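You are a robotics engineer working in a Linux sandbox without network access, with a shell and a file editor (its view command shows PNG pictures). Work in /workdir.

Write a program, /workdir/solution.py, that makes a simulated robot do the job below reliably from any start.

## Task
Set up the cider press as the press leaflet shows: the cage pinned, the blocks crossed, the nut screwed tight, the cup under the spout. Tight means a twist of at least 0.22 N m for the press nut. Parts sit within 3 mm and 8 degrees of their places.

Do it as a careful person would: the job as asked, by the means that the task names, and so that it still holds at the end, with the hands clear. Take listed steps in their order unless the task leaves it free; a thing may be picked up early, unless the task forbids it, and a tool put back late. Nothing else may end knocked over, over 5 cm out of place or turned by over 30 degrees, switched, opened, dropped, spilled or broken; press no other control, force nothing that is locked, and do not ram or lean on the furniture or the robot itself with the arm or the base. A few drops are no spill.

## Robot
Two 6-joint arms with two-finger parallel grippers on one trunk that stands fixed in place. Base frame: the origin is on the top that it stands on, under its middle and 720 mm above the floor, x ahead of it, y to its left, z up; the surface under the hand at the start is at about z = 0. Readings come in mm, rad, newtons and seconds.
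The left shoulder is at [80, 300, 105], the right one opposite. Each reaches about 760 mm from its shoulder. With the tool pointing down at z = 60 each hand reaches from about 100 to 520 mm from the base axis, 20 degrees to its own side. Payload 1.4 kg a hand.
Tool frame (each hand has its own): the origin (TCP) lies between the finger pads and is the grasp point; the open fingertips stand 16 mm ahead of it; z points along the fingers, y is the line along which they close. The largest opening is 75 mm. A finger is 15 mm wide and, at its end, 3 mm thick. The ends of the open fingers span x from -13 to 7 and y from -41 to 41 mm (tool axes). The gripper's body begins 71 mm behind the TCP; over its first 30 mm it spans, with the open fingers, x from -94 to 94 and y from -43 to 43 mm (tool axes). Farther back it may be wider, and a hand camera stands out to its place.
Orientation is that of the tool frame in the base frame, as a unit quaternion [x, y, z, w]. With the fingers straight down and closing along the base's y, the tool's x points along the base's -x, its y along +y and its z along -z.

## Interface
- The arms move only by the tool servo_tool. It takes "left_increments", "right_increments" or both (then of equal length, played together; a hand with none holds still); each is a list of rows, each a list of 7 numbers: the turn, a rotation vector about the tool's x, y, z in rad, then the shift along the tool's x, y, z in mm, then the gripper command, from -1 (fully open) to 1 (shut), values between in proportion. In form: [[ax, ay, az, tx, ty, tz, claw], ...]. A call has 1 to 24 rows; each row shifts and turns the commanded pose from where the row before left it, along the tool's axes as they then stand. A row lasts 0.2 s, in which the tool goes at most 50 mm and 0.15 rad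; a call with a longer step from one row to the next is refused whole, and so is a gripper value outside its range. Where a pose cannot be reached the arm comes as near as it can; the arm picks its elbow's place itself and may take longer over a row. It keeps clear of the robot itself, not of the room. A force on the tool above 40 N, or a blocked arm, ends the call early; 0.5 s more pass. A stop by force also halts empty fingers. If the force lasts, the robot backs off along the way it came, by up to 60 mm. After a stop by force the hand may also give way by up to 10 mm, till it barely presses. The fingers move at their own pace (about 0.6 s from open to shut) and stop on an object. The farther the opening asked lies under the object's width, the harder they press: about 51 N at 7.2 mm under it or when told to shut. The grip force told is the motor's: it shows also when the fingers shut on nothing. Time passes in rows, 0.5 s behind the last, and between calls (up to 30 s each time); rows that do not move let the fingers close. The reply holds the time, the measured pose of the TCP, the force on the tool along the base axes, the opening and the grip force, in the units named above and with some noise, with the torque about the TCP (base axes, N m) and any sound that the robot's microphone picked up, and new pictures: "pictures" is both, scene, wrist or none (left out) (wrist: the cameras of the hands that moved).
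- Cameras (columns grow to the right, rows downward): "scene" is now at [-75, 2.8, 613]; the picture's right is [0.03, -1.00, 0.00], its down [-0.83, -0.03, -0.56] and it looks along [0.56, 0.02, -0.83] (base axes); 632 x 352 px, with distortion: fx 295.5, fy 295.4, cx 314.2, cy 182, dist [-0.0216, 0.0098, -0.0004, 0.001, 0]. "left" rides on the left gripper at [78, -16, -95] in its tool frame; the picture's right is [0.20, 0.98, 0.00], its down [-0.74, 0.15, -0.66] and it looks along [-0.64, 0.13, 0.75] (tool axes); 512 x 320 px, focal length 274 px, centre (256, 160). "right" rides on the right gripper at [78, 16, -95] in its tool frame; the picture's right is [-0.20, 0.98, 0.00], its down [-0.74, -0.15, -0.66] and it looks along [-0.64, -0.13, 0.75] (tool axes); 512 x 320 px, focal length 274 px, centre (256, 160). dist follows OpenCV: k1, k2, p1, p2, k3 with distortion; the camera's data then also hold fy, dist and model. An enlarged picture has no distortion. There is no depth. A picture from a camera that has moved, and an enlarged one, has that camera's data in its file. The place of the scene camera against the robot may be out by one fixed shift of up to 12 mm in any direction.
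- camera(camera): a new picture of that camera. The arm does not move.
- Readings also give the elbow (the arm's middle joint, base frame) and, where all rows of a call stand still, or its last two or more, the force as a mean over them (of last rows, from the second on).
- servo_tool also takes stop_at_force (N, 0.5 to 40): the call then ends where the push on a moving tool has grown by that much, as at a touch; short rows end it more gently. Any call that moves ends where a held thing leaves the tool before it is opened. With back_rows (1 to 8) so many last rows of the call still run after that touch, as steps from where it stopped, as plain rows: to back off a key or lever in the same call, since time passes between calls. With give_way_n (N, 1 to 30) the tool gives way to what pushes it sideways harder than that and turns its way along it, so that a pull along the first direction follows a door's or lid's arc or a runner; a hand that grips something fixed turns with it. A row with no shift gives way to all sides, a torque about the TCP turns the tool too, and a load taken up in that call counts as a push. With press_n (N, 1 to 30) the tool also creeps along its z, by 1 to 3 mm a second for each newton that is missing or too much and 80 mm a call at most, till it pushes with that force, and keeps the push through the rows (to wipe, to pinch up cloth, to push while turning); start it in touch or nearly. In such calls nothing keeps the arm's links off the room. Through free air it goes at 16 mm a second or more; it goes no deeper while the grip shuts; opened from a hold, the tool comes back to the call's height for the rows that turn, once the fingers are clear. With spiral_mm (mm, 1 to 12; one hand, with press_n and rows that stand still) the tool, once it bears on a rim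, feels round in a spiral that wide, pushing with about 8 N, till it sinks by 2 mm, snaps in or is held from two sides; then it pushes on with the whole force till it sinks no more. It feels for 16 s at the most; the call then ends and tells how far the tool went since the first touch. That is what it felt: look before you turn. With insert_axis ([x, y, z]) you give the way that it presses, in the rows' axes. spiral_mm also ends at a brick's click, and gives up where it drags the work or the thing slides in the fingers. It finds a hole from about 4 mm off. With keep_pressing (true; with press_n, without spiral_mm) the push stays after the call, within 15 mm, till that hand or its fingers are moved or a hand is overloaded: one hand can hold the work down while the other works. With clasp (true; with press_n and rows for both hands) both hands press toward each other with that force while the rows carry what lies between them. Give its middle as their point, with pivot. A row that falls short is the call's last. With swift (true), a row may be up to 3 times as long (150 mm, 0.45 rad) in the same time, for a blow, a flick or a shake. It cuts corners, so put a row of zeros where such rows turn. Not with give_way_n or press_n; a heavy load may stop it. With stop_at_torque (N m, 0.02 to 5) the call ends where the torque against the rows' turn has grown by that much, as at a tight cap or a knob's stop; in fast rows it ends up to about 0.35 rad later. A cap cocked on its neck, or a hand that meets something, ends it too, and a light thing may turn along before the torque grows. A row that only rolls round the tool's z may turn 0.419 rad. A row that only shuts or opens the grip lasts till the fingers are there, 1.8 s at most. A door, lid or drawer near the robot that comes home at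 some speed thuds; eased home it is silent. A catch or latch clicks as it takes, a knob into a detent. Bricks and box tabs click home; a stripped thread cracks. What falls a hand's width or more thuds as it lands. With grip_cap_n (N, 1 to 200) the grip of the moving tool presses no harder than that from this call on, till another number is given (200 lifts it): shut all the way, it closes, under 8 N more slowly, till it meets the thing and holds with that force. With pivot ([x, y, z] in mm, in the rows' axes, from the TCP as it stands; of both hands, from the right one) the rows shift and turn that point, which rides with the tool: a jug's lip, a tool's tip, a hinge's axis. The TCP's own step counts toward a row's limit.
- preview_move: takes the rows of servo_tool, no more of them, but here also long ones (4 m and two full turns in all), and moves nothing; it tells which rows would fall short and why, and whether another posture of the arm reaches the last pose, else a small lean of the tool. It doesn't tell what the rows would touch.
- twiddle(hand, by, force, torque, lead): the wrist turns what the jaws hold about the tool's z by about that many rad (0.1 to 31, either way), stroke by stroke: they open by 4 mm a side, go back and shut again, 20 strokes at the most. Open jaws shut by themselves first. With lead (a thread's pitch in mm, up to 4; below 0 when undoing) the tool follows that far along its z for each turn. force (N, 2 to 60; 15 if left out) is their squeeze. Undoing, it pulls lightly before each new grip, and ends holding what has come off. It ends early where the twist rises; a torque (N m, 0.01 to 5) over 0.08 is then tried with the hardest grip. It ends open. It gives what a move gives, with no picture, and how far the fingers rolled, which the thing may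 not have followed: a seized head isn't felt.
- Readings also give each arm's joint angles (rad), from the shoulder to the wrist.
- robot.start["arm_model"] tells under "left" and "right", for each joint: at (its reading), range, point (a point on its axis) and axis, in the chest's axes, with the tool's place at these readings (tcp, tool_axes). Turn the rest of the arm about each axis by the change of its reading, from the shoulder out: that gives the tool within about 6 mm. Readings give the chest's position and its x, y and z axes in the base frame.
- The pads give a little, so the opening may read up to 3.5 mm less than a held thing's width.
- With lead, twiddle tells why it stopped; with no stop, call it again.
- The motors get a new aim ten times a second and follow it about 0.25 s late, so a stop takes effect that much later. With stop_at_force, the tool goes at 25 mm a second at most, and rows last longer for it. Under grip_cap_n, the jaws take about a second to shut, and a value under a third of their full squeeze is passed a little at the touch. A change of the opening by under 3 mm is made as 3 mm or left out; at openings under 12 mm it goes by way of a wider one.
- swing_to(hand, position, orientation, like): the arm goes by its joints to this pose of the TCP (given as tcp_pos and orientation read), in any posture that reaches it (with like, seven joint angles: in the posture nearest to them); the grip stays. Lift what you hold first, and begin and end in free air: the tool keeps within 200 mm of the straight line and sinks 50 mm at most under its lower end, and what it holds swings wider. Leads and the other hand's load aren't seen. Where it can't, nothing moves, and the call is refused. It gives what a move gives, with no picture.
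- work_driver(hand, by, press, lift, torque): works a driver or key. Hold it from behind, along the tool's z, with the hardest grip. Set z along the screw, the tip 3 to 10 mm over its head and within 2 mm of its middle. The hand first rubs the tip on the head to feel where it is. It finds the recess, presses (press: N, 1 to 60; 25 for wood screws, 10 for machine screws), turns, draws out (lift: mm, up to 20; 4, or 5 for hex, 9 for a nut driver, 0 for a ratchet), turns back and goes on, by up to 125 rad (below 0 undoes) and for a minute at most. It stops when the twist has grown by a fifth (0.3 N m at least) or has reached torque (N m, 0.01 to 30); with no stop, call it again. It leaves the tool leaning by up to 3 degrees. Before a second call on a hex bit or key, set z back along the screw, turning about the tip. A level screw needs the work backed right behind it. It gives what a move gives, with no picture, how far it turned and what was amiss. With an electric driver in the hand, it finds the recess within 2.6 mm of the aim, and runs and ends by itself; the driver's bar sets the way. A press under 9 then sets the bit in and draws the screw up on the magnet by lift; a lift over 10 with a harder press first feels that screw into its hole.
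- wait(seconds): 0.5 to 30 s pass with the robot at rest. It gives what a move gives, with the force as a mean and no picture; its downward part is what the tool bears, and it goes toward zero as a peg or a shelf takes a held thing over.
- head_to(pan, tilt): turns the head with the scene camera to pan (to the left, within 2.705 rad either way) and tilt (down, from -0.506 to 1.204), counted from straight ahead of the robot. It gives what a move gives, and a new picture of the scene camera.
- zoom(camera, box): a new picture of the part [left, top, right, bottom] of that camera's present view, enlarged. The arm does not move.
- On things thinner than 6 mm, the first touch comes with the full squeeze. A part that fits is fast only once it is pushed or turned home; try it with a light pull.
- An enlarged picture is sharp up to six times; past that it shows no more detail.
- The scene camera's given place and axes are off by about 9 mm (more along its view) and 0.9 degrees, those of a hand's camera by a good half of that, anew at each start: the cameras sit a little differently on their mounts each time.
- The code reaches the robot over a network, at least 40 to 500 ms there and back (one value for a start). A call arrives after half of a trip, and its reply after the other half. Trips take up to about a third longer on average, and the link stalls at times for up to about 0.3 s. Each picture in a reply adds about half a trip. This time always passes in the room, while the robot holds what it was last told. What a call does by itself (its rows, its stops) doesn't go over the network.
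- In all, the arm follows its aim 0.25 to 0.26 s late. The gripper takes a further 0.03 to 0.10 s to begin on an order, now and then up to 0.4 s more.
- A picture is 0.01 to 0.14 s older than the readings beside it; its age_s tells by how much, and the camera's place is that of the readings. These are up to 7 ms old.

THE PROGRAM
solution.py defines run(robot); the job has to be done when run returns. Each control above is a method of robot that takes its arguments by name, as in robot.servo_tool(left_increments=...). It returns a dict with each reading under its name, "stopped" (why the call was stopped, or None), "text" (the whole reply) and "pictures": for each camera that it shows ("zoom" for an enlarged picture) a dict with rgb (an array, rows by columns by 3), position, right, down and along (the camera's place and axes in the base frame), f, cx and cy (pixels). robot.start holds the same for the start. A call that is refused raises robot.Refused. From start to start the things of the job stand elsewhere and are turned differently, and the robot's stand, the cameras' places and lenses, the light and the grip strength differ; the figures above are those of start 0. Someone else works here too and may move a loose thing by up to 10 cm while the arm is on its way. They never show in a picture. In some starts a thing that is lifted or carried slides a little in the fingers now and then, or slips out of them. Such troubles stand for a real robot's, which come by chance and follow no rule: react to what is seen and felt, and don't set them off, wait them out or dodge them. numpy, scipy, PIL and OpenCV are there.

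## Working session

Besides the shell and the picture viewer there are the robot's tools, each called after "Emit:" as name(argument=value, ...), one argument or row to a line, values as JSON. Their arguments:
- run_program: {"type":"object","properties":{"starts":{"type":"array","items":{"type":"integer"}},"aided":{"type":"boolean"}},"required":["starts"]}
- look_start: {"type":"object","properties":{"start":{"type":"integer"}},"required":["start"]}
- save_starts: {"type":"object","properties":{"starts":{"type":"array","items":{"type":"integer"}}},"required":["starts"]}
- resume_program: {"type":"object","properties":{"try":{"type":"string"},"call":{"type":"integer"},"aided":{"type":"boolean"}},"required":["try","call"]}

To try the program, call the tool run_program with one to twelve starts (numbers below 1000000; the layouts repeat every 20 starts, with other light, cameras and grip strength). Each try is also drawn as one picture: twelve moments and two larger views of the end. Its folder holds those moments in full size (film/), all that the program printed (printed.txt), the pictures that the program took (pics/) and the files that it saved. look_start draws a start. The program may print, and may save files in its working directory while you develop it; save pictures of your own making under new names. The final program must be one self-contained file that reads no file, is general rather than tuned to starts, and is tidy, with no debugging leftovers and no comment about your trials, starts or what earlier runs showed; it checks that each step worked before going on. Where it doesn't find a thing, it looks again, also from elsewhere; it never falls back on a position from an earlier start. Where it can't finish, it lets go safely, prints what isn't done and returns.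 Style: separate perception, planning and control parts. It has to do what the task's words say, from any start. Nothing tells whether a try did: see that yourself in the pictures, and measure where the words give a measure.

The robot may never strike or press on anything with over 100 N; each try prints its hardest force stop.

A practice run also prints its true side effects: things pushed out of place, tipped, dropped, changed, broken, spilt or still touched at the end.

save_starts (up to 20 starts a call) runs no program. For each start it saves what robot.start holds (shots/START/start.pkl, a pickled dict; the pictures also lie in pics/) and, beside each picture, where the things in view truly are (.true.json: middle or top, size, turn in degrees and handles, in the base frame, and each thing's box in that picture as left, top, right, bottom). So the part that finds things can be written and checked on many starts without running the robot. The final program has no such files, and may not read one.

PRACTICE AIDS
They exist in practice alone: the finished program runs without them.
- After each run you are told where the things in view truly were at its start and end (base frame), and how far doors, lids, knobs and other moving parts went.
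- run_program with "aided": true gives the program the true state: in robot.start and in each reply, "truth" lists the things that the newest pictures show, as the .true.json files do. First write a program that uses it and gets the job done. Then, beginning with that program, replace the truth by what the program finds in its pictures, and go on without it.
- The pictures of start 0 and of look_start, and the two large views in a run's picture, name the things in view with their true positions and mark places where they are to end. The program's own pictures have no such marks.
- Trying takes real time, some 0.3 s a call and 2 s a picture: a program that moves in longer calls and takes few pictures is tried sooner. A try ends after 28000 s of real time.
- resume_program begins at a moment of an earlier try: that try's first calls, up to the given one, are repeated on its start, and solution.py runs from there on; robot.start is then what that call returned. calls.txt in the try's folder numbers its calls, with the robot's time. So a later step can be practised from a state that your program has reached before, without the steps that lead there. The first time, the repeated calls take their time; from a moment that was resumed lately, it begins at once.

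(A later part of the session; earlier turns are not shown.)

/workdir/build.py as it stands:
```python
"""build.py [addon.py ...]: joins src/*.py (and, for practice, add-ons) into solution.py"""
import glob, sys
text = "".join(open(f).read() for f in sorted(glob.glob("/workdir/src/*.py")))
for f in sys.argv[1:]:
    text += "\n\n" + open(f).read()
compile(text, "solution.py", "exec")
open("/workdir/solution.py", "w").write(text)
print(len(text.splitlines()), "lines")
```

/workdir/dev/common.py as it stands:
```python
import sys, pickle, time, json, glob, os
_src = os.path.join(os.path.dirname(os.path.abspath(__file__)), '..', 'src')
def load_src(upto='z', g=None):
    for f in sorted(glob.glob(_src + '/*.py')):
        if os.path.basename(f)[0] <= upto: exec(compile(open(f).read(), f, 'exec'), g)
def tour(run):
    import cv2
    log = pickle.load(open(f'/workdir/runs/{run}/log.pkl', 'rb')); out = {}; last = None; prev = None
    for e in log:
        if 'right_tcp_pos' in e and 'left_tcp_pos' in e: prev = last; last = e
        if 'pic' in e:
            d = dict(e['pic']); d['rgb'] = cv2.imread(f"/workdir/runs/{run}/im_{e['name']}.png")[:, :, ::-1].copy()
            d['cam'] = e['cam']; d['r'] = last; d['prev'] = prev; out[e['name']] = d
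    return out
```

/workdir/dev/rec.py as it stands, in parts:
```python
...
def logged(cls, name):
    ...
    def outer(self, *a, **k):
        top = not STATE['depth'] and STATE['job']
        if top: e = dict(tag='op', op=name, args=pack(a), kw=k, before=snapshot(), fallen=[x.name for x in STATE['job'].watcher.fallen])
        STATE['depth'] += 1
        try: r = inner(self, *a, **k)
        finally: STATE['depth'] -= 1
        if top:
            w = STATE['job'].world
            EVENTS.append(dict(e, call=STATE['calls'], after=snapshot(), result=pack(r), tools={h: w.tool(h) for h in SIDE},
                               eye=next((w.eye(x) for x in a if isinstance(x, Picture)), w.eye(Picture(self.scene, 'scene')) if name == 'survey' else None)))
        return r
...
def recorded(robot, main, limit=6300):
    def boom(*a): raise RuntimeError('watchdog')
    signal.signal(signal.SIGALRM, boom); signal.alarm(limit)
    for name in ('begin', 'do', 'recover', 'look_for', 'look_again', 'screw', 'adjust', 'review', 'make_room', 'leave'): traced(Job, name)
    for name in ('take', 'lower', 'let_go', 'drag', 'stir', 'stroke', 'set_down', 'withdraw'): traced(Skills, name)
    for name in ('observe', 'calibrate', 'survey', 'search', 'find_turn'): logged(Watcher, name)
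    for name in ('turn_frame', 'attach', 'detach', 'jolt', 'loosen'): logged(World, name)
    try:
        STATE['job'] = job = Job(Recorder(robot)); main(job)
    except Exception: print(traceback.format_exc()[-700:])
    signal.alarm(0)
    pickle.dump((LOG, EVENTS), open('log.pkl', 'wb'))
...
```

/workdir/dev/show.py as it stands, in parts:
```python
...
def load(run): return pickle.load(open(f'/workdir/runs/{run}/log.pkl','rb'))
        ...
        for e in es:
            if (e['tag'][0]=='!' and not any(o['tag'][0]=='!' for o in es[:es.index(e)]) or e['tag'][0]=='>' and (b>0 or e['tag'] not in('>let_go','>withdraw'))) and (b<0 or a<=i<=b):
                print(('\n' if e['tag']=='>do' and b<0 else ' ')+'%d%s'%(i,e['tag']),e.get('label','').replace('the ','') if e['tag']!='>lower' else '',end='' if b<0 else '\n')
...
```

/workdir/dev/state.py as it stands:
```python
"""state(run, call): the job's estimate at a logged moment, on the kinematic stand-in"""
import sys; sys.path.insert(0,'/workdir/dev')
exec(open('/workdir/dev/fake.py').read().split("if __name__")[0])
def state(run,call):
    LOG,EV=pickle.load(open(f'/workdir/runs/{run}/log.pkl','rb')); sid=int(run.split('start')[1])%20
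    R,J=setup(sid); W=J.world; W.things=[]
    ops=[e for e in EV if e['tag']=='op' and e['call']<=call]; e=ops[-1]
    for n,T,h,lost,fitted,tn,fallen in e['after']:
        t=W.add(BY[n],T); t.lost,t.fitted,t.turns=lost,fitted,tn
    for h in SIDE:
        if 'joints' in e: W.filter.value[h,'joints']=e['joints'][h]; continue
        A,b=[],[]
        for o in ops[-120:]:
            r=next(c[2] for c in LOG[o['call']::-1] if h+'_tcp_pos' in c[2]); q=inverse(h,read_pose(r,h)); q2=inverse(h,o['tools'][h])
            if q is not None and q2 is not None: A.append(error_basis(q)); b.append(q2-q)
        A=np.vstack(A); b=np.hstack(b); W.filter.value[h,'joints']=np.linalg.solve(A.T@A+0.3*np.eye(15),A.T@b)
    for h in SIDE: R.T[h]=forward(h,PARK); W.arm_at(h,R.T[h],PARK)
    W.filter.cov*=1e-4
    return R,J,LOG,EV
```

```bash
cd /workdir/dev; export OMP_NUM_THREADS=1 OPENBLAS_NUM_THREADS=1; sed -i "s/tools={h: w.tool(h) for h in SIDE},/tools={h: w.tool(h) for h in SIDE}, joints={h: w.filter.value[h, 'joints'].copy() for h in SIDE},/; s/'attach', 'detach', 'jolt', 'loosen')/'attach', 'detach', 'jolt', 'loosen', 'seat')/; s/('take', 'lower', 'let_go'/('take', 'lower', 'land', 'let_go'/" rec.py; sed -i "s/e\['tag'\] not in('>let_go','>withdraw')/e['tag'] not in('>let_go','>withdraw','>land','>review')/" show.py
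python3 - <<'E'
import pickle
print({s:[T[:2,3].round().astype(int).tolist() for n,T in pickle.load(open(f'/workdir/tmp/L{s}.pkl','rb')) if n=='press'][0] for s in range(20)})
E
(timeout 560 python3 fake.py 0 4 > /tmp/o1 2>&1 &); timeout 560 python3 fake.py 1 11; sleep 20; cat /tmp/o1
```

```text
{0: [241, -105], 1: [291, -155], 2: [292, -155], 3: [292, -155], 4: [291, -154], 5: [292, -155], 6: [291, -104], 7: [291, -155], 8: [291, -154], 9: [290, -153], 10: [291, -155], 11: [291, -105], 12: [291, -154], 13: [291, -155], 14: [291, -154], 15: [292, -155], 16: [292, -105], 17: [292, -155], 18: [292, -155], 19: [292, -155]}
The press is set up.
1 clock 873 calls 308 pics 297 cpu 51 vl vl vr vr high:l2.5 via lid:r2.6 bloc:r3.5 via bloc:r3.4 via bloc:r2.7 stir r0.45 stir r0.45 r69 l60 r103 l60 r103 l60 r103 r43
The press is set up.
11 clock 785 calls 270 pics 265 cpu 45 vl vl vr vr lid:r2.6 bloc:r3.8 stir r0.45 stir r0.45 r60 l95 r86 l95 r86 l95 r86
The press is set up.
0 clock 864 calls 292 pics 283 cpu 34 vl vl vr vr lid:r2.3 via bloc:r2.9 stir r0.45 stir r0.45 r60 l103 r77 l103 r77 l103 r77 cup:l4.9 via cup:l3.2
The press is set up.
4 clock 857 calls 304 pics 297 cpu 57 vl vl vr vr high:l2.5 via lid:r2.6 bloc:r3.5 via bloc:r3.4 via bloc:r2.7 wash:l2.8 stir r0.45 stir r0.45 r69 l60 r103 l60 r103 l60 r103 r43
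```

```bash
cd /workdir; python3 build.py dev/rec.py; rm -rf /tmp/src011; cp -r src /tmp/src011
```

```text
2839 lines
```

Emit:
run_program(
  starts=[20,21,25,26,30,38],
  aided=true,
)

```text
start 20: the program ran to its end; ended at 469 s after 347 calls; force stops 0; side effects: none; picture: runs/011_start20/film.png
truly, at the start (base frame, mm): low-eyed cage half middle [358.0, 504.0, 49.0], turned -34.0 degrees; high-eyed cage half middle [301.0, 314.0, 53.0], turned -89.0 degrees; locking pin middle [188.0, 216.0, 45.0], turned -89.0 degrees; half-moon lid middle [153.0, -481.0, 26.0], turned 26.0 degrees; locking pin middle [243.0, 217.0, 45.0], turned -89.0 degrees; half-moon lid middle [327.0, -427.0, 26.0], turned -88.0 degrees; pressing block middle [409.0, -103.0, 11.0], turned 102.0 degrees; pressing block middle [223.0, -289.0, 21.0], turned -88.0 degrees; pressing block middle [275.0, -288.0, 21.0], turned -88.0 degrees; pressing block middle [327.0, -286.0, 21.0], turned -88.0 degrees; thrust plate middle [396.0, -284.0, 23.0], turned 2.0 degrees; thrust washer middle [133.0, 113.0, 5.0], turned 117.0 degrees; tasting cup middle [504.0, 74.0, 19.0], turned -32.0 degrees; press nut middle [482.0, -119.0, 13.0], turned -110.0 degrees; cage board middle [281.0, 328.0, 22.0], turned -89.0 degrees; press leaflet middle [545.0, -390.0, 133.0], turned -90.0 degrees
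truly, at the end (base frame, mm): low-eyed cage half middle [457.0, 69.0, 41.0], turned -144.0 degrees; high-eyed cage half middle [240.0, -158.0, 93.0], turned -100.0 degrees; locking pin middle [188.0, 216.0, 45.0], turned -89.0 degrees; half-moon lid middle [153.0, -481.0, 26.0], turned 26.0 degrees; locking pin middle [243.0, 217.0, 45.0], turned -89.0 degrees; half-moon lid middle [327.0, -427.0, 26.0], turned -88.0 degrees; pressing block middle [409.0, -103.0, 11.0], turned 102.0 degrees; pressing block middle [223.0, -289.0, 21.0], turned -88.0 degrees; pressing block middle [275.0, -288.0, 21.0], turned -88.0 degrees; pressing block middle [327.0, -286.0, 21.0], turned -88.0 degrees; thrust plate middle [396.0, -284.0, 23.0], turned 2.0 degrees; thrust washer middle [133.0, 113.0, 5.0], turned 117.0 degrees; tasting cup middle [505.0, 77.0, 19.0], turned -29.0 degrees; press nut middle [482.0, -119.0, 13.0], turned -110.0 degrees; press leaflet middle [545.0, -390.0, 133.0], turned -90.0 degrees; cider press middle [230.0, -105.0, 104.0], turned -90.0 degrees
Trouble: the arm was stopped on its way.
Trouble: the low-eyed half cannot be put down as it is held.
Trouble: the low-eyed half slipped out of the fingers.
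Trouble: the high-eyed half does not go into its place.
Trouble: the arm was stopped on its way.
Trouble: the arm was stopped on its way.
Trouble: the low-eyed half slipped out of the fingers.
Trouble: the low-eyed half slipped out of the fingers.
Trouble: no low-eyed half is found within reach.
Trouble: no low-eyed half is found within reach.
Not done: the low-eyed cage half, the high-eyed cage half, the far locking pin, the locking pin by the spout, the far lid, the near lid, the left lower block, the right lower block, the far upper block, the near upper block, the thrust plate, the washer, the press nut, the cup.

start 21: the program ran to its end; ended at 1073 s after 689 calls; force stops 0; side effects: press nut is still touched; picture: runs/011_start21/film.png
truly, at the start (base frame, mm): low-eyed cage half middle [314.0, 427.0, 52.0], turned -64.0 degrees; high-eyed cage half middle [355.0, 259.0, 53.0], turned -88.0 degrees; locking pin middle [244.0, 159.0, 45.0], turned -88.0 degrees; half-moon lid middle [286.0, -493.0, 26.0], turned -87.0 degrees; locking pin middle [299.0, 161.0, 45.0], turned -88.0 degrees; half-moon lid middle [381.0, -488.0, 26.0], turned -87.0 degrees; pressing block middle [176.0, -449.0, 17.0], turned -141.0 degrees; pressing block middle [274.0, -352.0, 21.0], turned -87.0 degrees; pressing block middle [326.0, -349.0, 21.0], turned -87.0 degrees; pressing block middle [378.0, -346.0, 21.0], turned -87.0 degrees; thrust plate middle [447.0, -343.0, 23.0], turned 3.0 degrees; thrust washer middle [161.0, 85.0, 5.0], turned -124.0 degrees; tasting cup middle [430.0, 134.0, 29.0], turned -21.0 degrees; press nut middle [549.0, -174.0, 13.0], turned 91.0 degrees; cage board middle [335.0, 272.0, 22.0], turned -88.0 degrees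; cider press middle [280.0, -155.0, 104.0], turned -90.0 degrees
truly, at the end (base frame, mm): low-eyed cage half middle [291.0, -122.0, 93.0], turned -91.0 degrees; high-eyed cage half middle [290.0, -189.0, 93.0], turned -91.0 degrees; locking pin middle [205.0, -154.0, 120.0], turned -136.0 degrees; half-moon lid middle [260.0, -154.0, 124.0], turned 90.0 degrees; locking pin middle [377.0, -156.0, 120.0], turned -131.0 degrees; half-moon lid middle [324.0, -154.0, 124.0], turned -90.0 degrees; pressing block middle [324.0, -154.0, 153.0], turned 90.0 degrees; pressing block middle [292.0, -123.0, 131.0], turned -1.0 degrees; pressing block middle [292.0, -187.0, 131.0], turned 0.0 degrees; pressing block middle [259.0, -155.0, 153.0], turned 91.0 degrees; thrust plate middle [293.0, -155.0, 170.0], turned 90.0 degrees; thrust washer middle [292.0, -155.0, 181.0], turned 177.0 degrees; tasting cup middle [430.0, 134.0, 29.0], turned -21.0 degrees; press nut middle [292.0, -155.0, 199.0], turned -162.0 degrees; cider press middle [280.0, -155.0, 104.0], turned -90.0 degrees; block board middle [342.0, -434.0, 9.0], turned -87.0 degrees
ions)
                    ~~~~~~~~~~~~~~~~~~~~~^^^^^^^^^^^^^^^^^^^^^^^^^^^^^^^^^^^^^^^^^^^
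  File "solution.py", line 2779, in call
    try: r = getattr(self.robot, name)(**kw)
             ~~~~~~~~~~~~~~~~~~~~~~~~~^^^^^^
           ~~~~~~~~~~~~^^
    nap()
    ~~~^^
       ~~~~~~~~~~~~~^^^^^^^^^^^^^^^^^^^^
  File "solution.py", line 2825, in boom
    def boom(*a): raise RuntimeError('watchdog')
                  ^^^^^^^^^^^^^^^^^^^^^^^^^^^^^^
RuntimeError: watchdog

start 25: the program ran to its end; ended at 1059 s after 781 calls; force stops 0; side effects: press cup is still touched; picture: runs/011_start25/film.png
truly, at the start (base frame, mm): low-eyed cage half middle [327.0, 444.0, 50.0], turned 124.0 degrees; high-eyed cage half middle [372.0, 255.0, 53.0], turned -92.0 degrees; locking pin middle [254.0, 162.0, 45.0], turned -92.0 degrees; half-moon lid middle [208.0, -451.0, 24.0], turned 178.0 degrees; locking pin middle [309.0, 160.0, 45.0], turned -92.0 degrees; half-moon lid middle [392.0, -462.0, 26.0], turned -90.0 degrees; pressing block middle [405.0, -582.0, 11.0], turned -173.0 degrees; pressing block middle [237.0, -302.0, 21.0], turned 173.0 degrees; pressing block middle [345.0, -321.0, 21.0], turned -90.0 degrees; pressing block middle [397.0, -321.0, 21.0], turned -90.0 degrees; thrust plate middle [466.0, -321.0, 23.0], turned 0.0 degrees; thrust washer middle [179.0, 271.0, 5.0], turned 107.0 degrees; tasting cup middle [554.0, 108.0, 19.0], turned 111.0 degrees; press nut middle [491.0, -164.0, 13.0], turned -74.0 degrees; cage board middle [352.0, 269.0, 22.0], turned -92.0 degrees; block board middle [356.0, -406.0, 9.0], turned -90.0 degrees
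truly, at the end (base frame, mm): low-eyed cage half middle [291.0, -121.0, 93.0], turned -90.0 degrees; high-eyed cage half middle [291.0, -188.0, 93.0], turned -90.0 degrees; locking pin middle [378.0, -154.0, 120.0], turned -137.0 degrees; half-moon lid middle [260.0, -155.0, 123.0], turned 90.0 degrees; locking pin middle [205.0, -155.0, 120.0], turned -119.0 degrees; half-moon lid middle [324.0, -156.0, 123.0], turned -90.0 degrees; pressing block middle [260.0, -155.0, 153.0], turned -89.0 degrees; pressing block middle [291.0, -187.0, 131.0], turned -180.0 degrees; pressing block middle [323.0, -154.0, 153.0], turned -89.0 degrees; pressing block middle [292.0, -123.0, 131.0], turned 180.0 degrees; thrust plate middle [293.0, -155.0, 170.0], turned 91.0 degrees; thrust washer middle [293.0, -155.0, 181.0], turned 1.0 degrees; tasting cup middle [129.0, -154.0, 25.0], turned 114.0 degrees; press nut middle [292.0, -155.0, 199.0], turned -2.0 degrees; cider press middle [280.0, -155.0, 104.0], turned -90.0 degrees; block board middle [356.0, -406.0, 9.0], turned -90.0 degrees
Trouble: the fingers did not get to the pin.
Trouble: the lid slipped out of the fingers.
f.robot, name)(**kw)
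             ~~~~~~~~~~~~~~~~~~~~~~~~~^^^^^^
           ~~~~~~~~~~~~^^
                                                                                                                        ~~~~~~~~^^^^^^^^^^^^^^^^^^^^^^^^^^^
  File "solution.py", line 2825, in boom
    def boom(*a): raise RuntimeError('watchdog')
                  ^^^^^^^^^^^^^^^^^^^^^^^^^^^^^^
RuntimeError: watchdog

start 26: the program ran to its end; ended at 963 s after 714 calls; force stops 0; side effects: press cup is still touched; picture: runs/011_start26/film.png
truly, at the start (base frame, mm): low-eyed cage half middle [345.0, 411.0, 53.0], turned -99.0 degrees; high-eyed cage half middle [327.0, 295.0, 53.0], turned -99.0 degrees; locking pin middle [198.0, 218.0, 45.0], turned -99.0 degrees; half-moon lid middle [204.0, -490.0, 26.0], turned -27.0 degrees; locking pin middle [252.0, 210.0, 45.0], turned -99.0 degrees; half-moon lid middle [345.0, -462.0, 26.0], turned 33.0 degrees; pressing block middle [201.0, -326.0, 20.0], turned 138.0 degrees; pressing block middle [287.0, -303.0, 21.0], turned -92.0 degrees; pressing block middle [339.0, -304.0, 21.0], turned -92.0 degrees; pressing block middle [391.0, -306.0, 21.0], turned -92.0 degrees; thrust plate middle [478.0, -78.0, 6.0], turned -178.0 degrees; thrust washer middle [495.0, 89.0, 5.0], turned -152.0 degrees; tasting cup middle [131.0, 170.0, 19.0], turned 155.0 degrees; press nut middle [461.0, -443.0, 23.0], turned -92.0 degrees; cage board middle [309.0, 312.0, 22.0], turned -99.0 degrees; block board middle [348.0, -389.0, 9.0], turned -92.0 degrees
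truly, at the end (base frame, mm): low-eyed cage half middle [291.0, -72.0, 93.0], turned -90.0 degrees; high-eyed cage half middle [291.0, -138.0, 93.0], turned -90.0 degrees; locking pin middle [378.0, -105.0, 120.0], turned -159.0 degrees; half-moon lid middle [261.0, -105.0, 124.0], turned 90.0 degrees; half-moon lid middle [324.0, -105.0, 123.0], turned -90.0 degrees; pressing block middle [322.0, -105.0, 153.0], turned 92.0 degrees; pressing block middle [260.0, -107.0, 153.0], turned -88.0 degrees; pressing block middle [291.0, -138.0, 131.0], turned 178.0 degrees; pressing block middle [290.0, -74.0, 131.0], turned 180.0 degrees; thrust plate middle [292.0, -106.0, 170.0], turned 92.0 degrees; thrust washer middle [292.0, -106.0, 181.0], turned -178.0 degrees; tasting cup middle [151.0, -106.0, 21.0], turned -55.0 degrees; press nut middle [292.0, -105.0, 199.0], turned -3.0 degrees; cider press middle [280.0, -105.0, 104.0], turned -90.0 degrees; block board middle [348.0, -389.0, 9.0], turned -92.0 degrees; cage board middle [309.0, 312.0, 22.0], turned -99.0 degrees
Trouble: the fingers did not get to the cup.
ions)
                    ~~~~~~~~~~~~~~~~~~~~~^^^^^^^^^^^^^^^^^^^^^^^^^^^^^^^^^^^^^^^^^^^
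  File "solution.py", line 2779, in call
    try: r = getattr(self.robot, name)(**kw)
             ~~~~~~~~~~~~~~~~~~~~~~~~~^^^^^^
           ~~~~~~~~~~~~^^
    nap()
    ~~~^^
       ~~~~~~~~~~~~~^^^^^^^^^^^^^^^^^^^^
  File "solution.py", line 2825, in boom
    def boom(*a): raise RuntimeError('watchdog')
                  ^^^^^^^^^^^^^^^^^^^^^^^^^^^^^^
RuntimeError: watchdog

start 30: the program ran to its end; ended at 1058 s after 689 calls; force stops 0; side effects: press nut is still touched; picture: runs/011_start30/film.png
truly, at the start (base frame, mm): low-eyed cage half middle [329.0, 424.0, 50.0], turned 9.0 degrees; high-eyed cage half middle [365.0, 257.0, 53.0], turned -90.0 degrees; locking pin middle [250.0, 160.0, 45.0], turned -90.0 degrees; half-moon lid middle [189.0, -451.0, 21.0], turned 49.0 degrees; locking pin middle [305.0, 160.0, 45.0], turned -90.0 degrees; half-moon lid middle [392.0, -462.0, 26.0], turned -90.0 degrees; pressing block middle [241.0, -321.0, 21.0], turned -90.0 degrees; pressing block middle [288.0, -332.0, 21.0], turned 86.0 degrees; pressing block middle [345.0, -321.0, 21.0], turned -90.0 degrees; pressing block middle [397.0, -321.0, 21.0], turned -90.0 degrees; thrust plate middle [547.0, -133.0, 6.0], turned -150.0 degrees; thrust washer middle [546.0, 29.0, 5.0], turned -62.0 degrees; tasting cup middle [430.0, 397.0, 29.0], turned 29.0 degrees; press nut middle [471.0, -456.0, 23.0], turned -90.0 degrees; cage board middle [345.0, 270.0, 22.0], turned -90.0 degrees; block board middle [356.0, -406.0, 9.0], turned -90.0 degrees
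truly, at the end (base frame, mm): low-eyed cage half middle [292.0, -120.0, 93.0], turned -91.0 degrees; high-eyed cage half middle [291.0, -187.0, 93.0], turned -91.0 degrees; locking pin middle [378.0, -155.0, 120.0], turned -151.0 degrees; half-moon lid middle [260.0, -155.0, 124.0], turned 90.0 degrees; locking pin middle [205.0, -153.0, 120.0], turned -135.0 degrees; half-moon lid middle [325.0, -155.0, 123.0], turned -90.0 degrees; pressing block middle [324.0, -155.0, 153.0], turned -90.0 degrees; pressing block middle [291.0, -186.0, 131.0], turned 2.0 degrees; pressing block middle [259.0, -155.0, 153.0], turned -89.0 degrees; pressing block middle [291.0, -123.0, 131.0], turned 180.0 degrees; thrust plate middle [293.0, -155.0, 170.0], turned -89.0 degrees; thrust washer middle [292.0, -156.0, 181.0], turned -90.0 degrees; press nut middle [292.0, -155.0, 199.0], turned -57.0 degrees; cider press middle [280.0, -155.0, 104.0], turned -90.0 degrees; block board middle [356.0, -406.0, 9.0], turned -90.0 degrees; press leaflet middle [595.0, -440.0, 133.0], turned -90.0 degrees
ions)
                    ~~~~~~~~~~~~~~~~~~~~~^^^^^^^^^^^^^^^^^^^^^^^^^^^^^^^^^^^^^^^^^^^
  File "solution.py", line 2779, in call
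    try: r = getattr(self.robot, name)(**kw)
             ~~~~~~~~~~~~~~~~~~~~~~~~~^^^^^^
           ~~~~~~~~~~~~^^
    nap()
    ~~~^^
       ~~~~~~~~~~~~~^^^^^^^^^^^^^^^^^^^^
  File "solution.py", line 2825, in boom
    def boom(*a): raise RuntimeError('watchdog')
                  ^^^^^^^^^^^^^^^^^^^^^^^^^^^^^^
RuntimeError: watchdog

start 38: the program ran to its end; ended at 1086 s after 732 calls; force stops 0; side effects: press nut is still touched; picture: runs/011_start38/film.png
truly, at the start (base frame, mm): low-eyed cage half middle [414.0, 409.0, 49.0], turned -47.0 degrees; high-eyed cage half middle [369.0, 254.0, 53.0], turned -94.0 degrees; locking pin middle [247.0, 166.0, 45.0], turned -94.0 degrees; half-moon lid middle [240.0, -506.0, 26.0], turned -13.0 degrees; locking pin middle [302.0, 162.0, 45.0], turned -94.0 degrees; half-moon lid middle [392.0, -462.0, 26.0], turned -90.0 degrees; pressing block middle [187.0, -388.0, 11.0], turned 83.0 degrees; pressing block middle [293.0, -321.0, 21.0], turned -90.0 degrees; pressing block middle [345.0, -321.0, 21.0], turned -90.0 degrees; pressing block middle [397.0, -321.0, 21.0], turned -90.0 degrees; thrust plate middle [466.0, -321.0, 23.0], turned 0.0 degrees; thrust washer middle [586.0, 23.0, 5.0], turned -12.0 degrees; tasting cup middle [465.0, -96.0, 19.0], turned 158.0 degrees; press nut middle [471.0, -456.0, 23.0], turned -90.0 degrees; cage board middle [350.0, 269.0, 22.0], turned -94.0 degrees; block board middle [356.0, -406.0, 9.0], turned -90.0 degrees
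truly, at the end (base frame, mm): low-eyed cage half middle [291.0, -122.0, 93.0], turned -90.0 degrees; high-eyed cage half middle [291.0, -188.0, 93.0], turned -90.0 degrees; locking pin middle [377.0, -155.0, 120.0], turned -154.0 degrees; half-moon lid middle [262.0, -155.0, 124.0], turned 90.0 degrees; locking pin middle [205.0, -156.0, 120.0], turned -128.0 degrees; half-moon lid middle [325.0, -155.0, 123.0], turned -90.0 degrees; pressing block middle [260.0, -155.0, 153.0], turned -90.0 degrees; pressing block middle [324.0, -156.0, 153.0], turned -90.0 degrees; pressing block middle [292.0, -186.0, 131.0], turned 1.0 degrees; pressing block middle [292.0, -123.0, 131.0], turned -1.0 degrees; thrust plate middle [293.0, -155.0, 170.0], turned -90.0 degrees; thrust washer middle [292.0, -155.0, 181.0], turned 30.0 degrees; tasting cup middle [465.0, -96.0, 19.0], turned 158.0 degrees; press nut middle [292.0, -155.0, 199.0], turned 102.0 degrees; cider press middle [280.0, -155.0, 104.0], turned -90.0 degrees; block board middle [356.0, -406.0, 9.0], turned -90.0 degrees
Trouble: the fingers did not shut well on the low-eyed half.
Trouble: the fingers did not shut well on the low-eyed half.
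Trouble: the low-eyed half is not where it was.
Trouble: the nut is not where it was.
ions)
                    ~~~~~~~~~~~~~~~~~~~~~^^^^^^^^^^^^^^^^^^^^^^^^^^^^^^^^^^^^^^^^^^^
  File "solution.py", line 2779, in call
    try: r = getattr(self.robot, name)(**kw)
             ~~~~~~~~~~~~~~~~~~~~~~~~~^^^^^^
           ~~~~~~~~~~~~^^
    nap()
    ~~~^^
       ~~~~~~~~~~~~~^^^^^^^^^^^^^^^^^^^^
  File "solution.py", line 2825, in boom
    def boom(*a): raise RuntimeError('watchdog')
                  ^^^^^^^^^^^^^^^^^^^^^^^^^^^^^^
RuntimeError: watchdog
```

```bash
cd /workdir/dev; export OMP_NUM_THREADS=1 OPENBLAS_NUM_THREADS=1; python3 show.py 011_start20 | cut -c1-700; python3 jumps.py 011_start20 011_start25 011_start38 011_start21 011_start26 011_start30
```

```text
 0>begin  20!begin arm was stopped on its way 20>recover  30>make_room 
30>do low-eyed cage half 30>take low-eyed half left 0.9 39>lower  72>make_room 
72>do low-eyed cage half 72>adjust low-eyed cage half low-eyed half 72>take low-eyed half right 0.4 82>lower  82!lower low-eyed half cannot be put down as it is held 82>recover  83!withdraw low-eyed half slipped out of fingers 83>recover  94>make_room 
94>do low-eyed cage half 94>take low-eyed half left 0.9 105>lower 
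134>do high-eyed cage half 134>take high-eyed half left 2.4 144>lower  167!lower high-eyed half does not go into its place 167>recover  168!withdraw arm was stopped on its way 168>recover  169!withdraw arm was stopped on its way 169>recover  170>set_down high-eyed half 170>lower 
194>do high-eyed cage half 194>take high-eyed half left 2.5 204>lower  234>make_room 
234>do low-eyed cage half 234>take low-eyed half left 0.9 244>lower  245!lower low-eyed half slipped out of fingers 245>recover  256>make_room 
256>do low-eyed cage half 256>take low-eyed half right 1.0 265>lower  298!lower low-eyed half slipped out of fingers 298>recover  309>make_room 
309>do low-eyed cage half 309>look_again low-eyed half 309>look_for low-eyed half 318!do no low-eyed half is found within reach 318>recover  328>make_room 
328>do low-eyed cage half 328>look_again low-eyed half 328>look_for low-eyed half 337!do no low-eyed half is found within reach 337>recover  347>leave 
011_start20 83:stopped in row 4 (right hand): the held thing left the tool; the comma; 173:e half (231 -74 93)>(240 -53 93); 245:stopped in row 7 (left hand): the held thing left the tool; the comman; 265:e half (242 -144 93)>(240 -158 93); 298:stopped in row 10 (right hand): the held thing left the tool; the comm
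011_start25 250:stopped in row 4 (right hand): the held thing left the tool; the comma
011_start38 545: plate (466 -321 23)>(369 -319 16); 615:ss nut (471 -456 23)>(450 -397 23)
011_start21 
011_start26 
011_start30 
```

View /workdir/runs/011_start20/film.png

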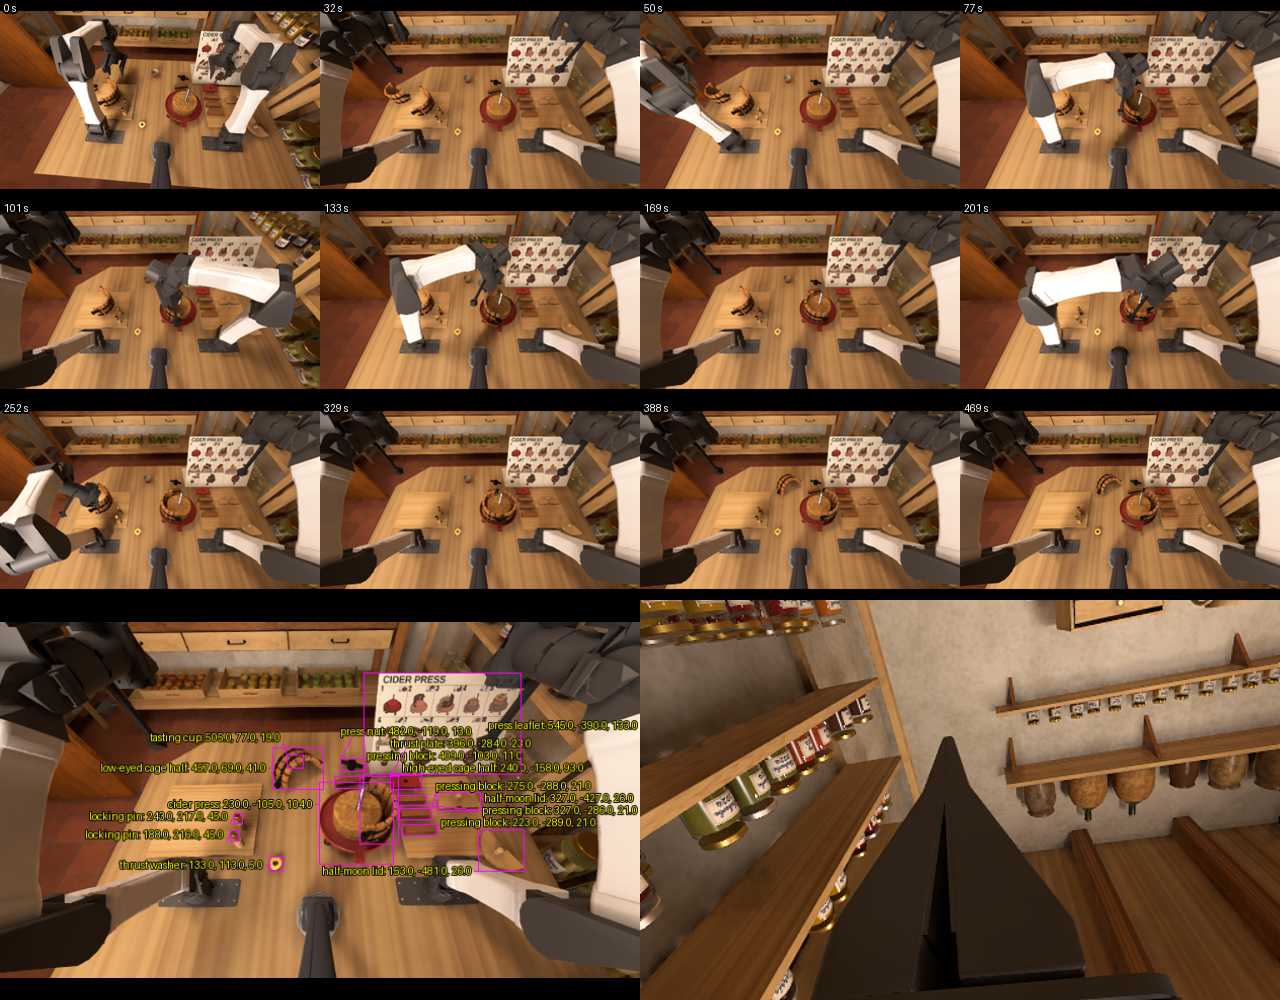

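```bash
cd /workdir/dev; export OMP_NUM_THREADS=1 OPENBLAS_NUM_THREADS=1; python3 show.py 011_start20 17 21 | cut -c1-170;  python3 show.py 011_start20 39 84 | cut -c1-170
```

```text
 17 t32 l n15 d480.0 (361.9 295.2 407.2) F(-1 -3 -5) g75.0 
 18 t36 r n17 d363.4 (176.8 -464.1 108.4) F(4 -2 2) g75.0 
 19 camera  
 20 t39 r n14 d301.0 (151.9 -171.4 199.3) F(1 -1 -3) g75.0 
 20!begin arm was stopped on its way
 20>recover 
 20>withdraw left
 20>withdraw right
 21 t40 r n6 d19.6 (152.2 -172.1 200.3) F(0 1 -1) g75.0 

 39 camera low-* (4.1 2.5 -0.3) t6/7
 39>lower 
 40 t63 l n21 d489.6 (377.3 93.3 213.1) F(-2 1 -4) g9.9 
 41 t65 l n8 d166.6 (263.4 -25.2 213.1) F(-1 6 -5) g9.9 
 42 camera pres (4.1 -1.3 0.6) low-* (4.0 -0.9 0.1) t1/1
 43 zoom pres (4.0 -1.3 0.6) low-* (4.0 -1.1 -0.0) t1/1
 44 t67 l n3 d2.3 (264.0 -24.5 211.8) F(1 -3 1) g9.9 
 45 t68 l n2 d2.6 (263.6 -23.4 214.7) F(1 -2 -0) g9.9 
 46 t71 l n14 d52.4 (263.8 -25.0 163.1) F(1 -2 -1) g9.9 stop_at_f=18.0 
 47 camera pres (4.0 -1.5 0.6) low-* (4.0 -1.8 -0.0)
 48 zoom pres (4.0 -1.5 0.6) low-* (4.0 -1.9 -0.1)
 49 t73 l n1 d1.5 (264.7 -24.1 161.9) F(-4 3 -5) g9.9 
 50 t75 l n7 d20.8 (265.2 -24.8 141.4) F(0 -2 -1) g9.9 stop_at_f=18.0 
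 51 camera pres (4.0 -1.5 0.6) low-* (3.8 -2.0 0.6)
 52 zoom pres (4.0 -1.5 0.6) low-* (3.8 -1.9 0.5)
 53 t76 l n4 d11.7 (265.5 -34.5 140.7) F(-0 2 -4) g9.9 stop_at_f=18.0 
 54 camera pres (4.3 -1.5 0.6) low-* (3.7 -2.2 0.1) t1/1
 55 zoom pres (4.3 -1.5 0.6) low-* (4.0 -2.1 0.2) t1/1
 56 t78 l n2 d3.6 (263.8 -38.2 140.3) F(-1 2 -2) g9.9 
 57 t79 l n1 d1.0 (263.6 -38.6 139.4) F(1 1 -2) g9.9 
 58 t80 l n1 d0.9 (263.2 -38.7 139.1) F(2 -7 1) g9.9 
 59 t80 l n1 d1.1 (264.3 -37.8 138.0) F(1 -2 0) g9.9 
 60 camera pres (4.3 -1.5 0.6) low-* (3.8 -1.1 0.3) t1/1
 61 zoom pres (4.3 -1.5 0.6) low-* (3.7 -1.3 0.3) t1/1
 62 t82 l n2 d2.3 (264.3 -37.0 138.7) F(0 -3 -1) g9.9 
 62>land low-eyed half
 63 t83 l n1 d1.4 (264.4 -36.4 137.3) F(-4 2 -4) g9.9 stop_at_f=18.0 
 64 camera pres (4.3 -1.4 0.6) low-* (4.8 -1.0 0.1)
 65 zoom pres (4.3 -1.5 0.6) low-* (4.6 -1.3 0.1) 
 65>let_go low-eyed half
 66 t84 l n2 d6.8 (264.1 -34.7 136.8) F(1 -1 1) g9.9 
 67 t85 l n1 d0.0 (264.4 -35.4 138.0) F(-1 -0 -1) g26.0 
 68 t88 l n10 d63.5 (249.5 -30.0 197.8) F(-1 1 -1) g26.0 
 69 camera pres (4.2 -1.3 0.6) low- (4.0 -1.9 -0.3)
 70 zoom pres (4.2 -1.4 0.6) low- (4.0 -1.7 -0.4)
 70>review 
 71 t91 l n13 d432.0 (355.4 299.3 409.7) F(1 -0 4) g26.0 
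 72 zoom pres @(234 -106 105) low- (4.0 -1.7 -0.6)  
 72>make_room 
 72>do low-eyed cage half
 72>adjust low-eyed cage half low-eyed half
 72>take low-eyed half right 0.4
 73 t96 r n13 d368.7 (215.8 -60.2 214.8) F(1 0 3) g25.7 
 74 camera low- (-0.6 -1.0 2.8)
 75 t98 r n6 d43.0 (204.3 -43.7 174.8) F(3 4 3) g25.7 
 76 camera low- (0.1 -2.9 1.2) t2/0
 77 t99 r n2 d3.0 (202.4 -46.3 175.3) F(1 2 1) g25.7 
 78 t102 r n8 d23.7 (204.6 -43.5 152.6) F(-1 2 1) g25.7 stop_at_f=18.0 
 79 t102 r n1 d1.4 (204.3 -44.5 151.5) F(-0 1 0) g25.7 
 80 t104 r n1 d0.0 (208.6 -40.7 153.1) F(0 0 -1) g9.5 grip_cap_=200.0 
 81 t104 r n1 d6.5 (208.2 -41.2 154.1) F(3 4 1) g9.5 stop_at_f=None 
 82 camera low-* (-0.5 -5.0 0.5) t2/1
 82>lower 
 82!lower low-eyed half cannot be put down as it is held
 82>recover 
 82>withdraw left
 82>withdraw right
 83 t106 r n6 d39.0 (207.7 -46.2 182.1) F(0 0 0) g0.0 STOP stopped in row 4 (right hand): the held thing left the tool; the commanded pose is now the 
 83!withdraw low-eyed half slipped out of fingers
 83>recover 
 83>withdraw left
 83>withdraw right
 84 t108 r n6 d35.8 (206.2 -47.7 218.4) F(-1 -2 -1) g0.0 
```

```bash
cd /workdir/dev; export OMP_NUM_THREADS=1 OPENBLAS_NUM_THREADS=1; python3 show.py 011_start20 143 173 | cut -c1-150; python3 - <<'E'
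import pickle
LOG,EV=pickle.load(open('/workdir/runs/011_start20/log.pkl','rb'))
for i in (72,80,81,82,83,84,134,167,173,234,243,245,256,298):
    r=LOG[i][2]; print(i,{k[0]+k[-5:]:r[k] for k in r if 'grip_f' in k},[(t['name'][:3],t['centre'],t['yaw'],t['tilt']) for t in r.get('truth',[]) if 'cage half' in t['name'] or 'cider' in t['name']])
E
```

```text
143 t182 l n6 d33.1 (233.9 316.2 122.3) F(-0 0 -2) g9.9 stop_at_f=None 
144 camera high* (4.4 -0.9 -0.1)
 144>lower 
145 t188 l n21 d505.5 (205.0 -120.1 354.4) F(2 -5 5) g9.9 
146 t190 l n9 d144.6 (174.9 -145.2 229.2) F(-1 -4 5) g9.9 
147 camera pres (3.2 -2.9 0.6) low-? (11.7 -0.9 0.7) high* (1.5 -1.7 1.4) t0/1
148 zoom pres (3.2 -2.8 0.6) low- (12.5 -0.8 0.7) high* (2.0 -1.8 1.4) t0/1
149 t192 l n4 d10.2 (176.4 -144.1 228.7) F(-1 0 3) g9.9 
150 t193 l n3 d6.9 (177.2 -144.9 228.1) F(-1 -1 7) g9.9 
151 t195 l n3 d6.4 (178.1 -146.2 227.6) F(-2 1 5) g9.9 
152 t196 l n3 d6.1 (179.7 -148.5 226.8) F(-4 7 1) g9.9 
153 t197 l n3 d8.2 (180.1 -150.0 226.2) F(-3 8 2) g9.9 
154 camera pres (3.4 -2.6 0.6) low-? (12.7 0.4 0.7) t1/2 high* (2.3 -1.8 0.6) t2/2
155 zoom pres (3.8 -3.0 0.6) low- (13.9 -0.7 0.8) t1/2 high* (2.7 -2.0 0.7) t2/2
156 t199 l n4 d9.3 (180.1 -147.6 226.8) F(-1 -5 14) g10.1 
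157 t200 l n3 d6.7 (180.6 -148.3 225.8) F(-1 -3 12) g10.1 
158 t201 l n3 d6.3 (180.9 -149.4 225.7) F(-1 -4 13) g10.1 
159 t203 l n3 d6.6 (181.2 -149.0 225.3) F(-2 -1 12) g10.1 
160 t204 l n3 d8.3 (181.6 -148.0 224.7) F(-3 1 12) g10.1 
161 camera pres (3.9 -2.9 0.5) low-? (14.0 -1.6 0.7) high* (3.4 -2.4 0.3) t3/3
162 zoom pres (3.4 -2.7 0.5) low- (13.5 -1.2 0.7) high* (3.3 -2.4 0.3) t3/3
163 t206 l n6 d8.1 (181.1 -145.1 225.2) F(-3 -2 14) g10.1 
164 t207 l n3 d6.0 (181.5 -145.3 224.2) F(-3 1 13) g10.1 
165 t208 l n3 d5.4 (181.6 -145.6 223.8) F(-3 -1 15) g10.1 
166 t210 l n3 d5.2 (181.9 -146.7 222.9) F(-3 3 11) g10.1 
167 t211 l n2 d6.5 (181.9 -146.4 222.4) F(-4 3 14) g10.1 
 167!lower high-eyed half does not go into its place
 167>recover 
 167>withdraw left
168 t212 l n6 d39.7 (184.0 -146.7 221.1) F(-1 4 3) g10.1 
 168!withdraw arm was stopped on its way
 168>recover 
 168>withdraw left
169 t214 l n6 d39.7 (185.2 -129.8 218.9) F(0 -6 3) g10.1 
 169!withdraw arm was stopped on its way
 169>recover 
 169>withdraw left
170 t216 l n6 d39.6 (186.0 -119.0 246.3) F(0 -1 -2) g10.1 
 170>set_down high-eyed half
 170>lower 
171 t221 l n21 d405.4 (276.6 283.3 166.4) F(1 -0 0) g10.1 
172 t223 l n5 d69.1 (235.2 317.0 121.6) F(3 0 1) g10.1 
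173 camera high* (3.5 -0.8 -1.2) t4/4

72 {} [('low', [241.0, -70.0, 93.0], -90.0, 0), ('hig', [301.0, 314.0, 53.0], -89.0, 0)]
80 {'lforce': 0.0, 'rforce': 51.1} [('low', [239.0, -70.0, 93.0], -90.0, 1), ('hig', [301.0, 314.0, 53.0], -89.0, 0), ('cid', [230.0, -105.0, 104.0], -90.0, 0)]
81 {'lforce': 0.2, 'rforce': 50.9} [('low', [239.0, -71.0, 94.0], -89.0, 1), ('hig', [301.0, 314.0, 53.0], -89.0, 0), ('cid', [230.0, -105.0, 104.0], -90.0, 0)]
82 {} [('low', [239.0, -71.0, 94.0], -89.0, 1), ('hig', [301.0, 314.0, 53.0], -89.0, 0), ('cid', [230.0, -105.0, 104.0], -90.0, 0)]
83 {'lforce': 0.1, 'rforce': 39.2} [('low', [240.0, -69.0, 93.0], -90.0, 0), ('hig', [301.0, 314.0, 53.0], -89.0, 0), ('cid', [230.0, -105.0, 104.0], -90.0, 0)]
84 {'lforce': 0.0, 'rforce': 39.3} [('low', [240.0, -69.0, 93.0], -90.0, 0), ('hig', [301.0, 314.0, 53.0], -89.0, 0), ('cid', [230.0, -105.0, 104.0], -90.0, 0)]
134 {} [('low', [231.0, -74.0, 93.0], -70.0, 0), ('hig', [301.0, 314.0, 53.0], -89.0, 0), ('cid', [230.0, -105.0, 104.0], -90.0, 0)]
167 {'lforce': 51.1, 'rforce': 38.7} [('low', [232.0, -74.0, 93.0], -70.0, 0), ('hig', [240.0, -154.0, 175.0], -90.0, 2), ('cid', [230.0, -105.0, 104.0], -90.0, 0)]
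173 {} [('low', [240.0, -53.0, 93.0], -81.0, 0), ('hig', [300.0, 318.0, 78.0], -89.0, 4)]
234 {} [('low', [240.0, -53.0, 93.0], -81.0, 0), ('hig', [242.0, -139.0, 93.0], -90.0, 0), ('cid', [230.0, -105.0, 104.0], -90.0, 0)]
243 {'lforce': 51.3, 'rforce': 39.0} [('low', [241.0, -52.0, 125.0], -81.0, 0), ('hig', [241.0, -142.0, 93.0], -87.0, 0), ('cid', [230.0, -105.0, 104.0], -90.0, 0)]
245 {'lforce': 39.9, 'rforce': 39.4} [('low', [235.0, -61.0, 93.0], -84.0, 0), ('hig', [242.0, -144.0, 93.0], -85.0, 0), ('cid', [230.0, -105.0, 104.0], -90.0, 0)]
256 {} [('low', [235.0, -61.0, 93.0], -84.0, 0), ('hig', [242.0, -144.0, 93.0], -85.0, 0), ('cid', [230.0, -105.0, 104.0], -90.0, 0)]
298 {'lforce': 39.1, 'rforce': 39.3} [('low', [295.0, -47.0, 110.0], -140.0, 44), ('hig', [240.0, -158.0, 93.0], -100.0, 0), ('cid', [230.0, -105.0, 104.0], -90.0, 0)]
```

```bash
cd /workdir/dev; export OMP_NUM_THREADS=1 OPENBLAS_NUM_THREADS=1; sed -n 1,30p look.py | cut -c1-200; SC=1 COLS=3 python3 look.py 011_start20 19 74 76 82 102 104; python3 show.py 011_start20 84 108 | cut -c1-150 | grep -v "zoom $"
```

```text
"""look.py RUN calls..: montage of pictures with the LOGGED estimate drawn in (fast). SC, COLS, MOST env; a call 'sN' shows the survey ending at N"""
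from perc import *
run=sys.argv[1]; R=Replay(run); ims=[]
for a in sys.argv[2:]:
    i=int(a.lstrip('s')); c,d=list(R.reply(i)['pictures'].items())[0]
    P=merged_picture([R.reply(k)['pictures']['zoom'] for k in range(i-6,i+1)]) if a[0]=='s' else Picture(d,'scene' if c=='zoom' else c)
    e=[e for e in R.EV if 'op' in e and e['call']<=i][-1]; eye=e.get('eye') if e['call']==i else None
    th=[(BY[r[0]].shape,r[1]) for r in e['after'] if not r[3] or os.environ.get('LOST')]
    sc=float(os.environ.get('SC',1.25))*(0.7 if a[0]=='s' else 1)
    im=overlay(None,P,sc,th,eye if eye is not None else P.told,int(os.environ.get('MOST',130)) if eye is not None else 0)
    cv2.putText(im,a,(3,16),0,0.6,(0,255,255),2); ims.append(im)
montage(ims,int(os.environ.get('COLS',2)))
 84 t108 r n6 d35.8 (206.2 -47.7 218.4) F(-1 -2 -1) g0.0 
 85 t111 r n12 d371.8 (347.9 -305.6 401.4) F(0 1 -1) g0.0 
 93>review 
 94 zoom pres (3.1 -3.4 0.5) 
 94>make_room 
 94>do low-eyed cage half
 94>take low-eyed half left 0.9
 95 t131 l n13 d431.1 (272.0 -32.5 201.2) F(0 0 0) g26.0 
 96 camera low- (13.6 -5.5 -0.5)
 97 t133 l n6 d43.7 (281.8 -44.9 162.2) F(-0 1 -0) g26.0 
 98 camera low- (13.5 -5.4 -0.8)
 99 t135 l n2 d3.1 (284.4 -44.2 158.3) F(-2 0 0) g26.0 
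100 t137 l n7 d21.5 (284.3 -44.0 133.6) F(0 -1 0) g26.0 stop_at_f=18.0 
101 t138 l n2 d3.3 (283.4 -45.8 136.6) F(4 -6 3) g26.0 
102 t139 l n1 d1.2 (285.2 -44.5 136.4) F(1 -1 0) g26.0 
103 t140 l n1 d0.0 (284.7 -43.5 137.2) F(2 -1 0) g9.9 grip_cap_=200.0 
104 t142 l n6 d36.1 (284.8 -43.2 170.4) F(-1 3 -4) g9.9 stop_at_f=None 
105 camera low-* (14.1 -5.3 0.7) t2/1
 105>lower 
106 t146 l n13 d53.2 (264.9 -24.7 216.9) F(3 -5 2) g9.9 
107 camera pres (2.7 -3.1 0.5) low-* (14.7 -1.4 0.3) t1/1
108 zoom pres (2.7 -3.1 0.5) low-* (14.4 -1.8 -0.0) t1/1
Traceback (most recent call last):
  File "/workdir/dev/look.py", line 5, in <module>
    i=int(a.lstrip('s')); c,d=list(R.reply(i)['pictures'].items())[0]
                              ~~~~~~~~~~~~~~~~~~~~~~~~~~~~~~~~~~~~^^^
IndexError: list index out of range
```

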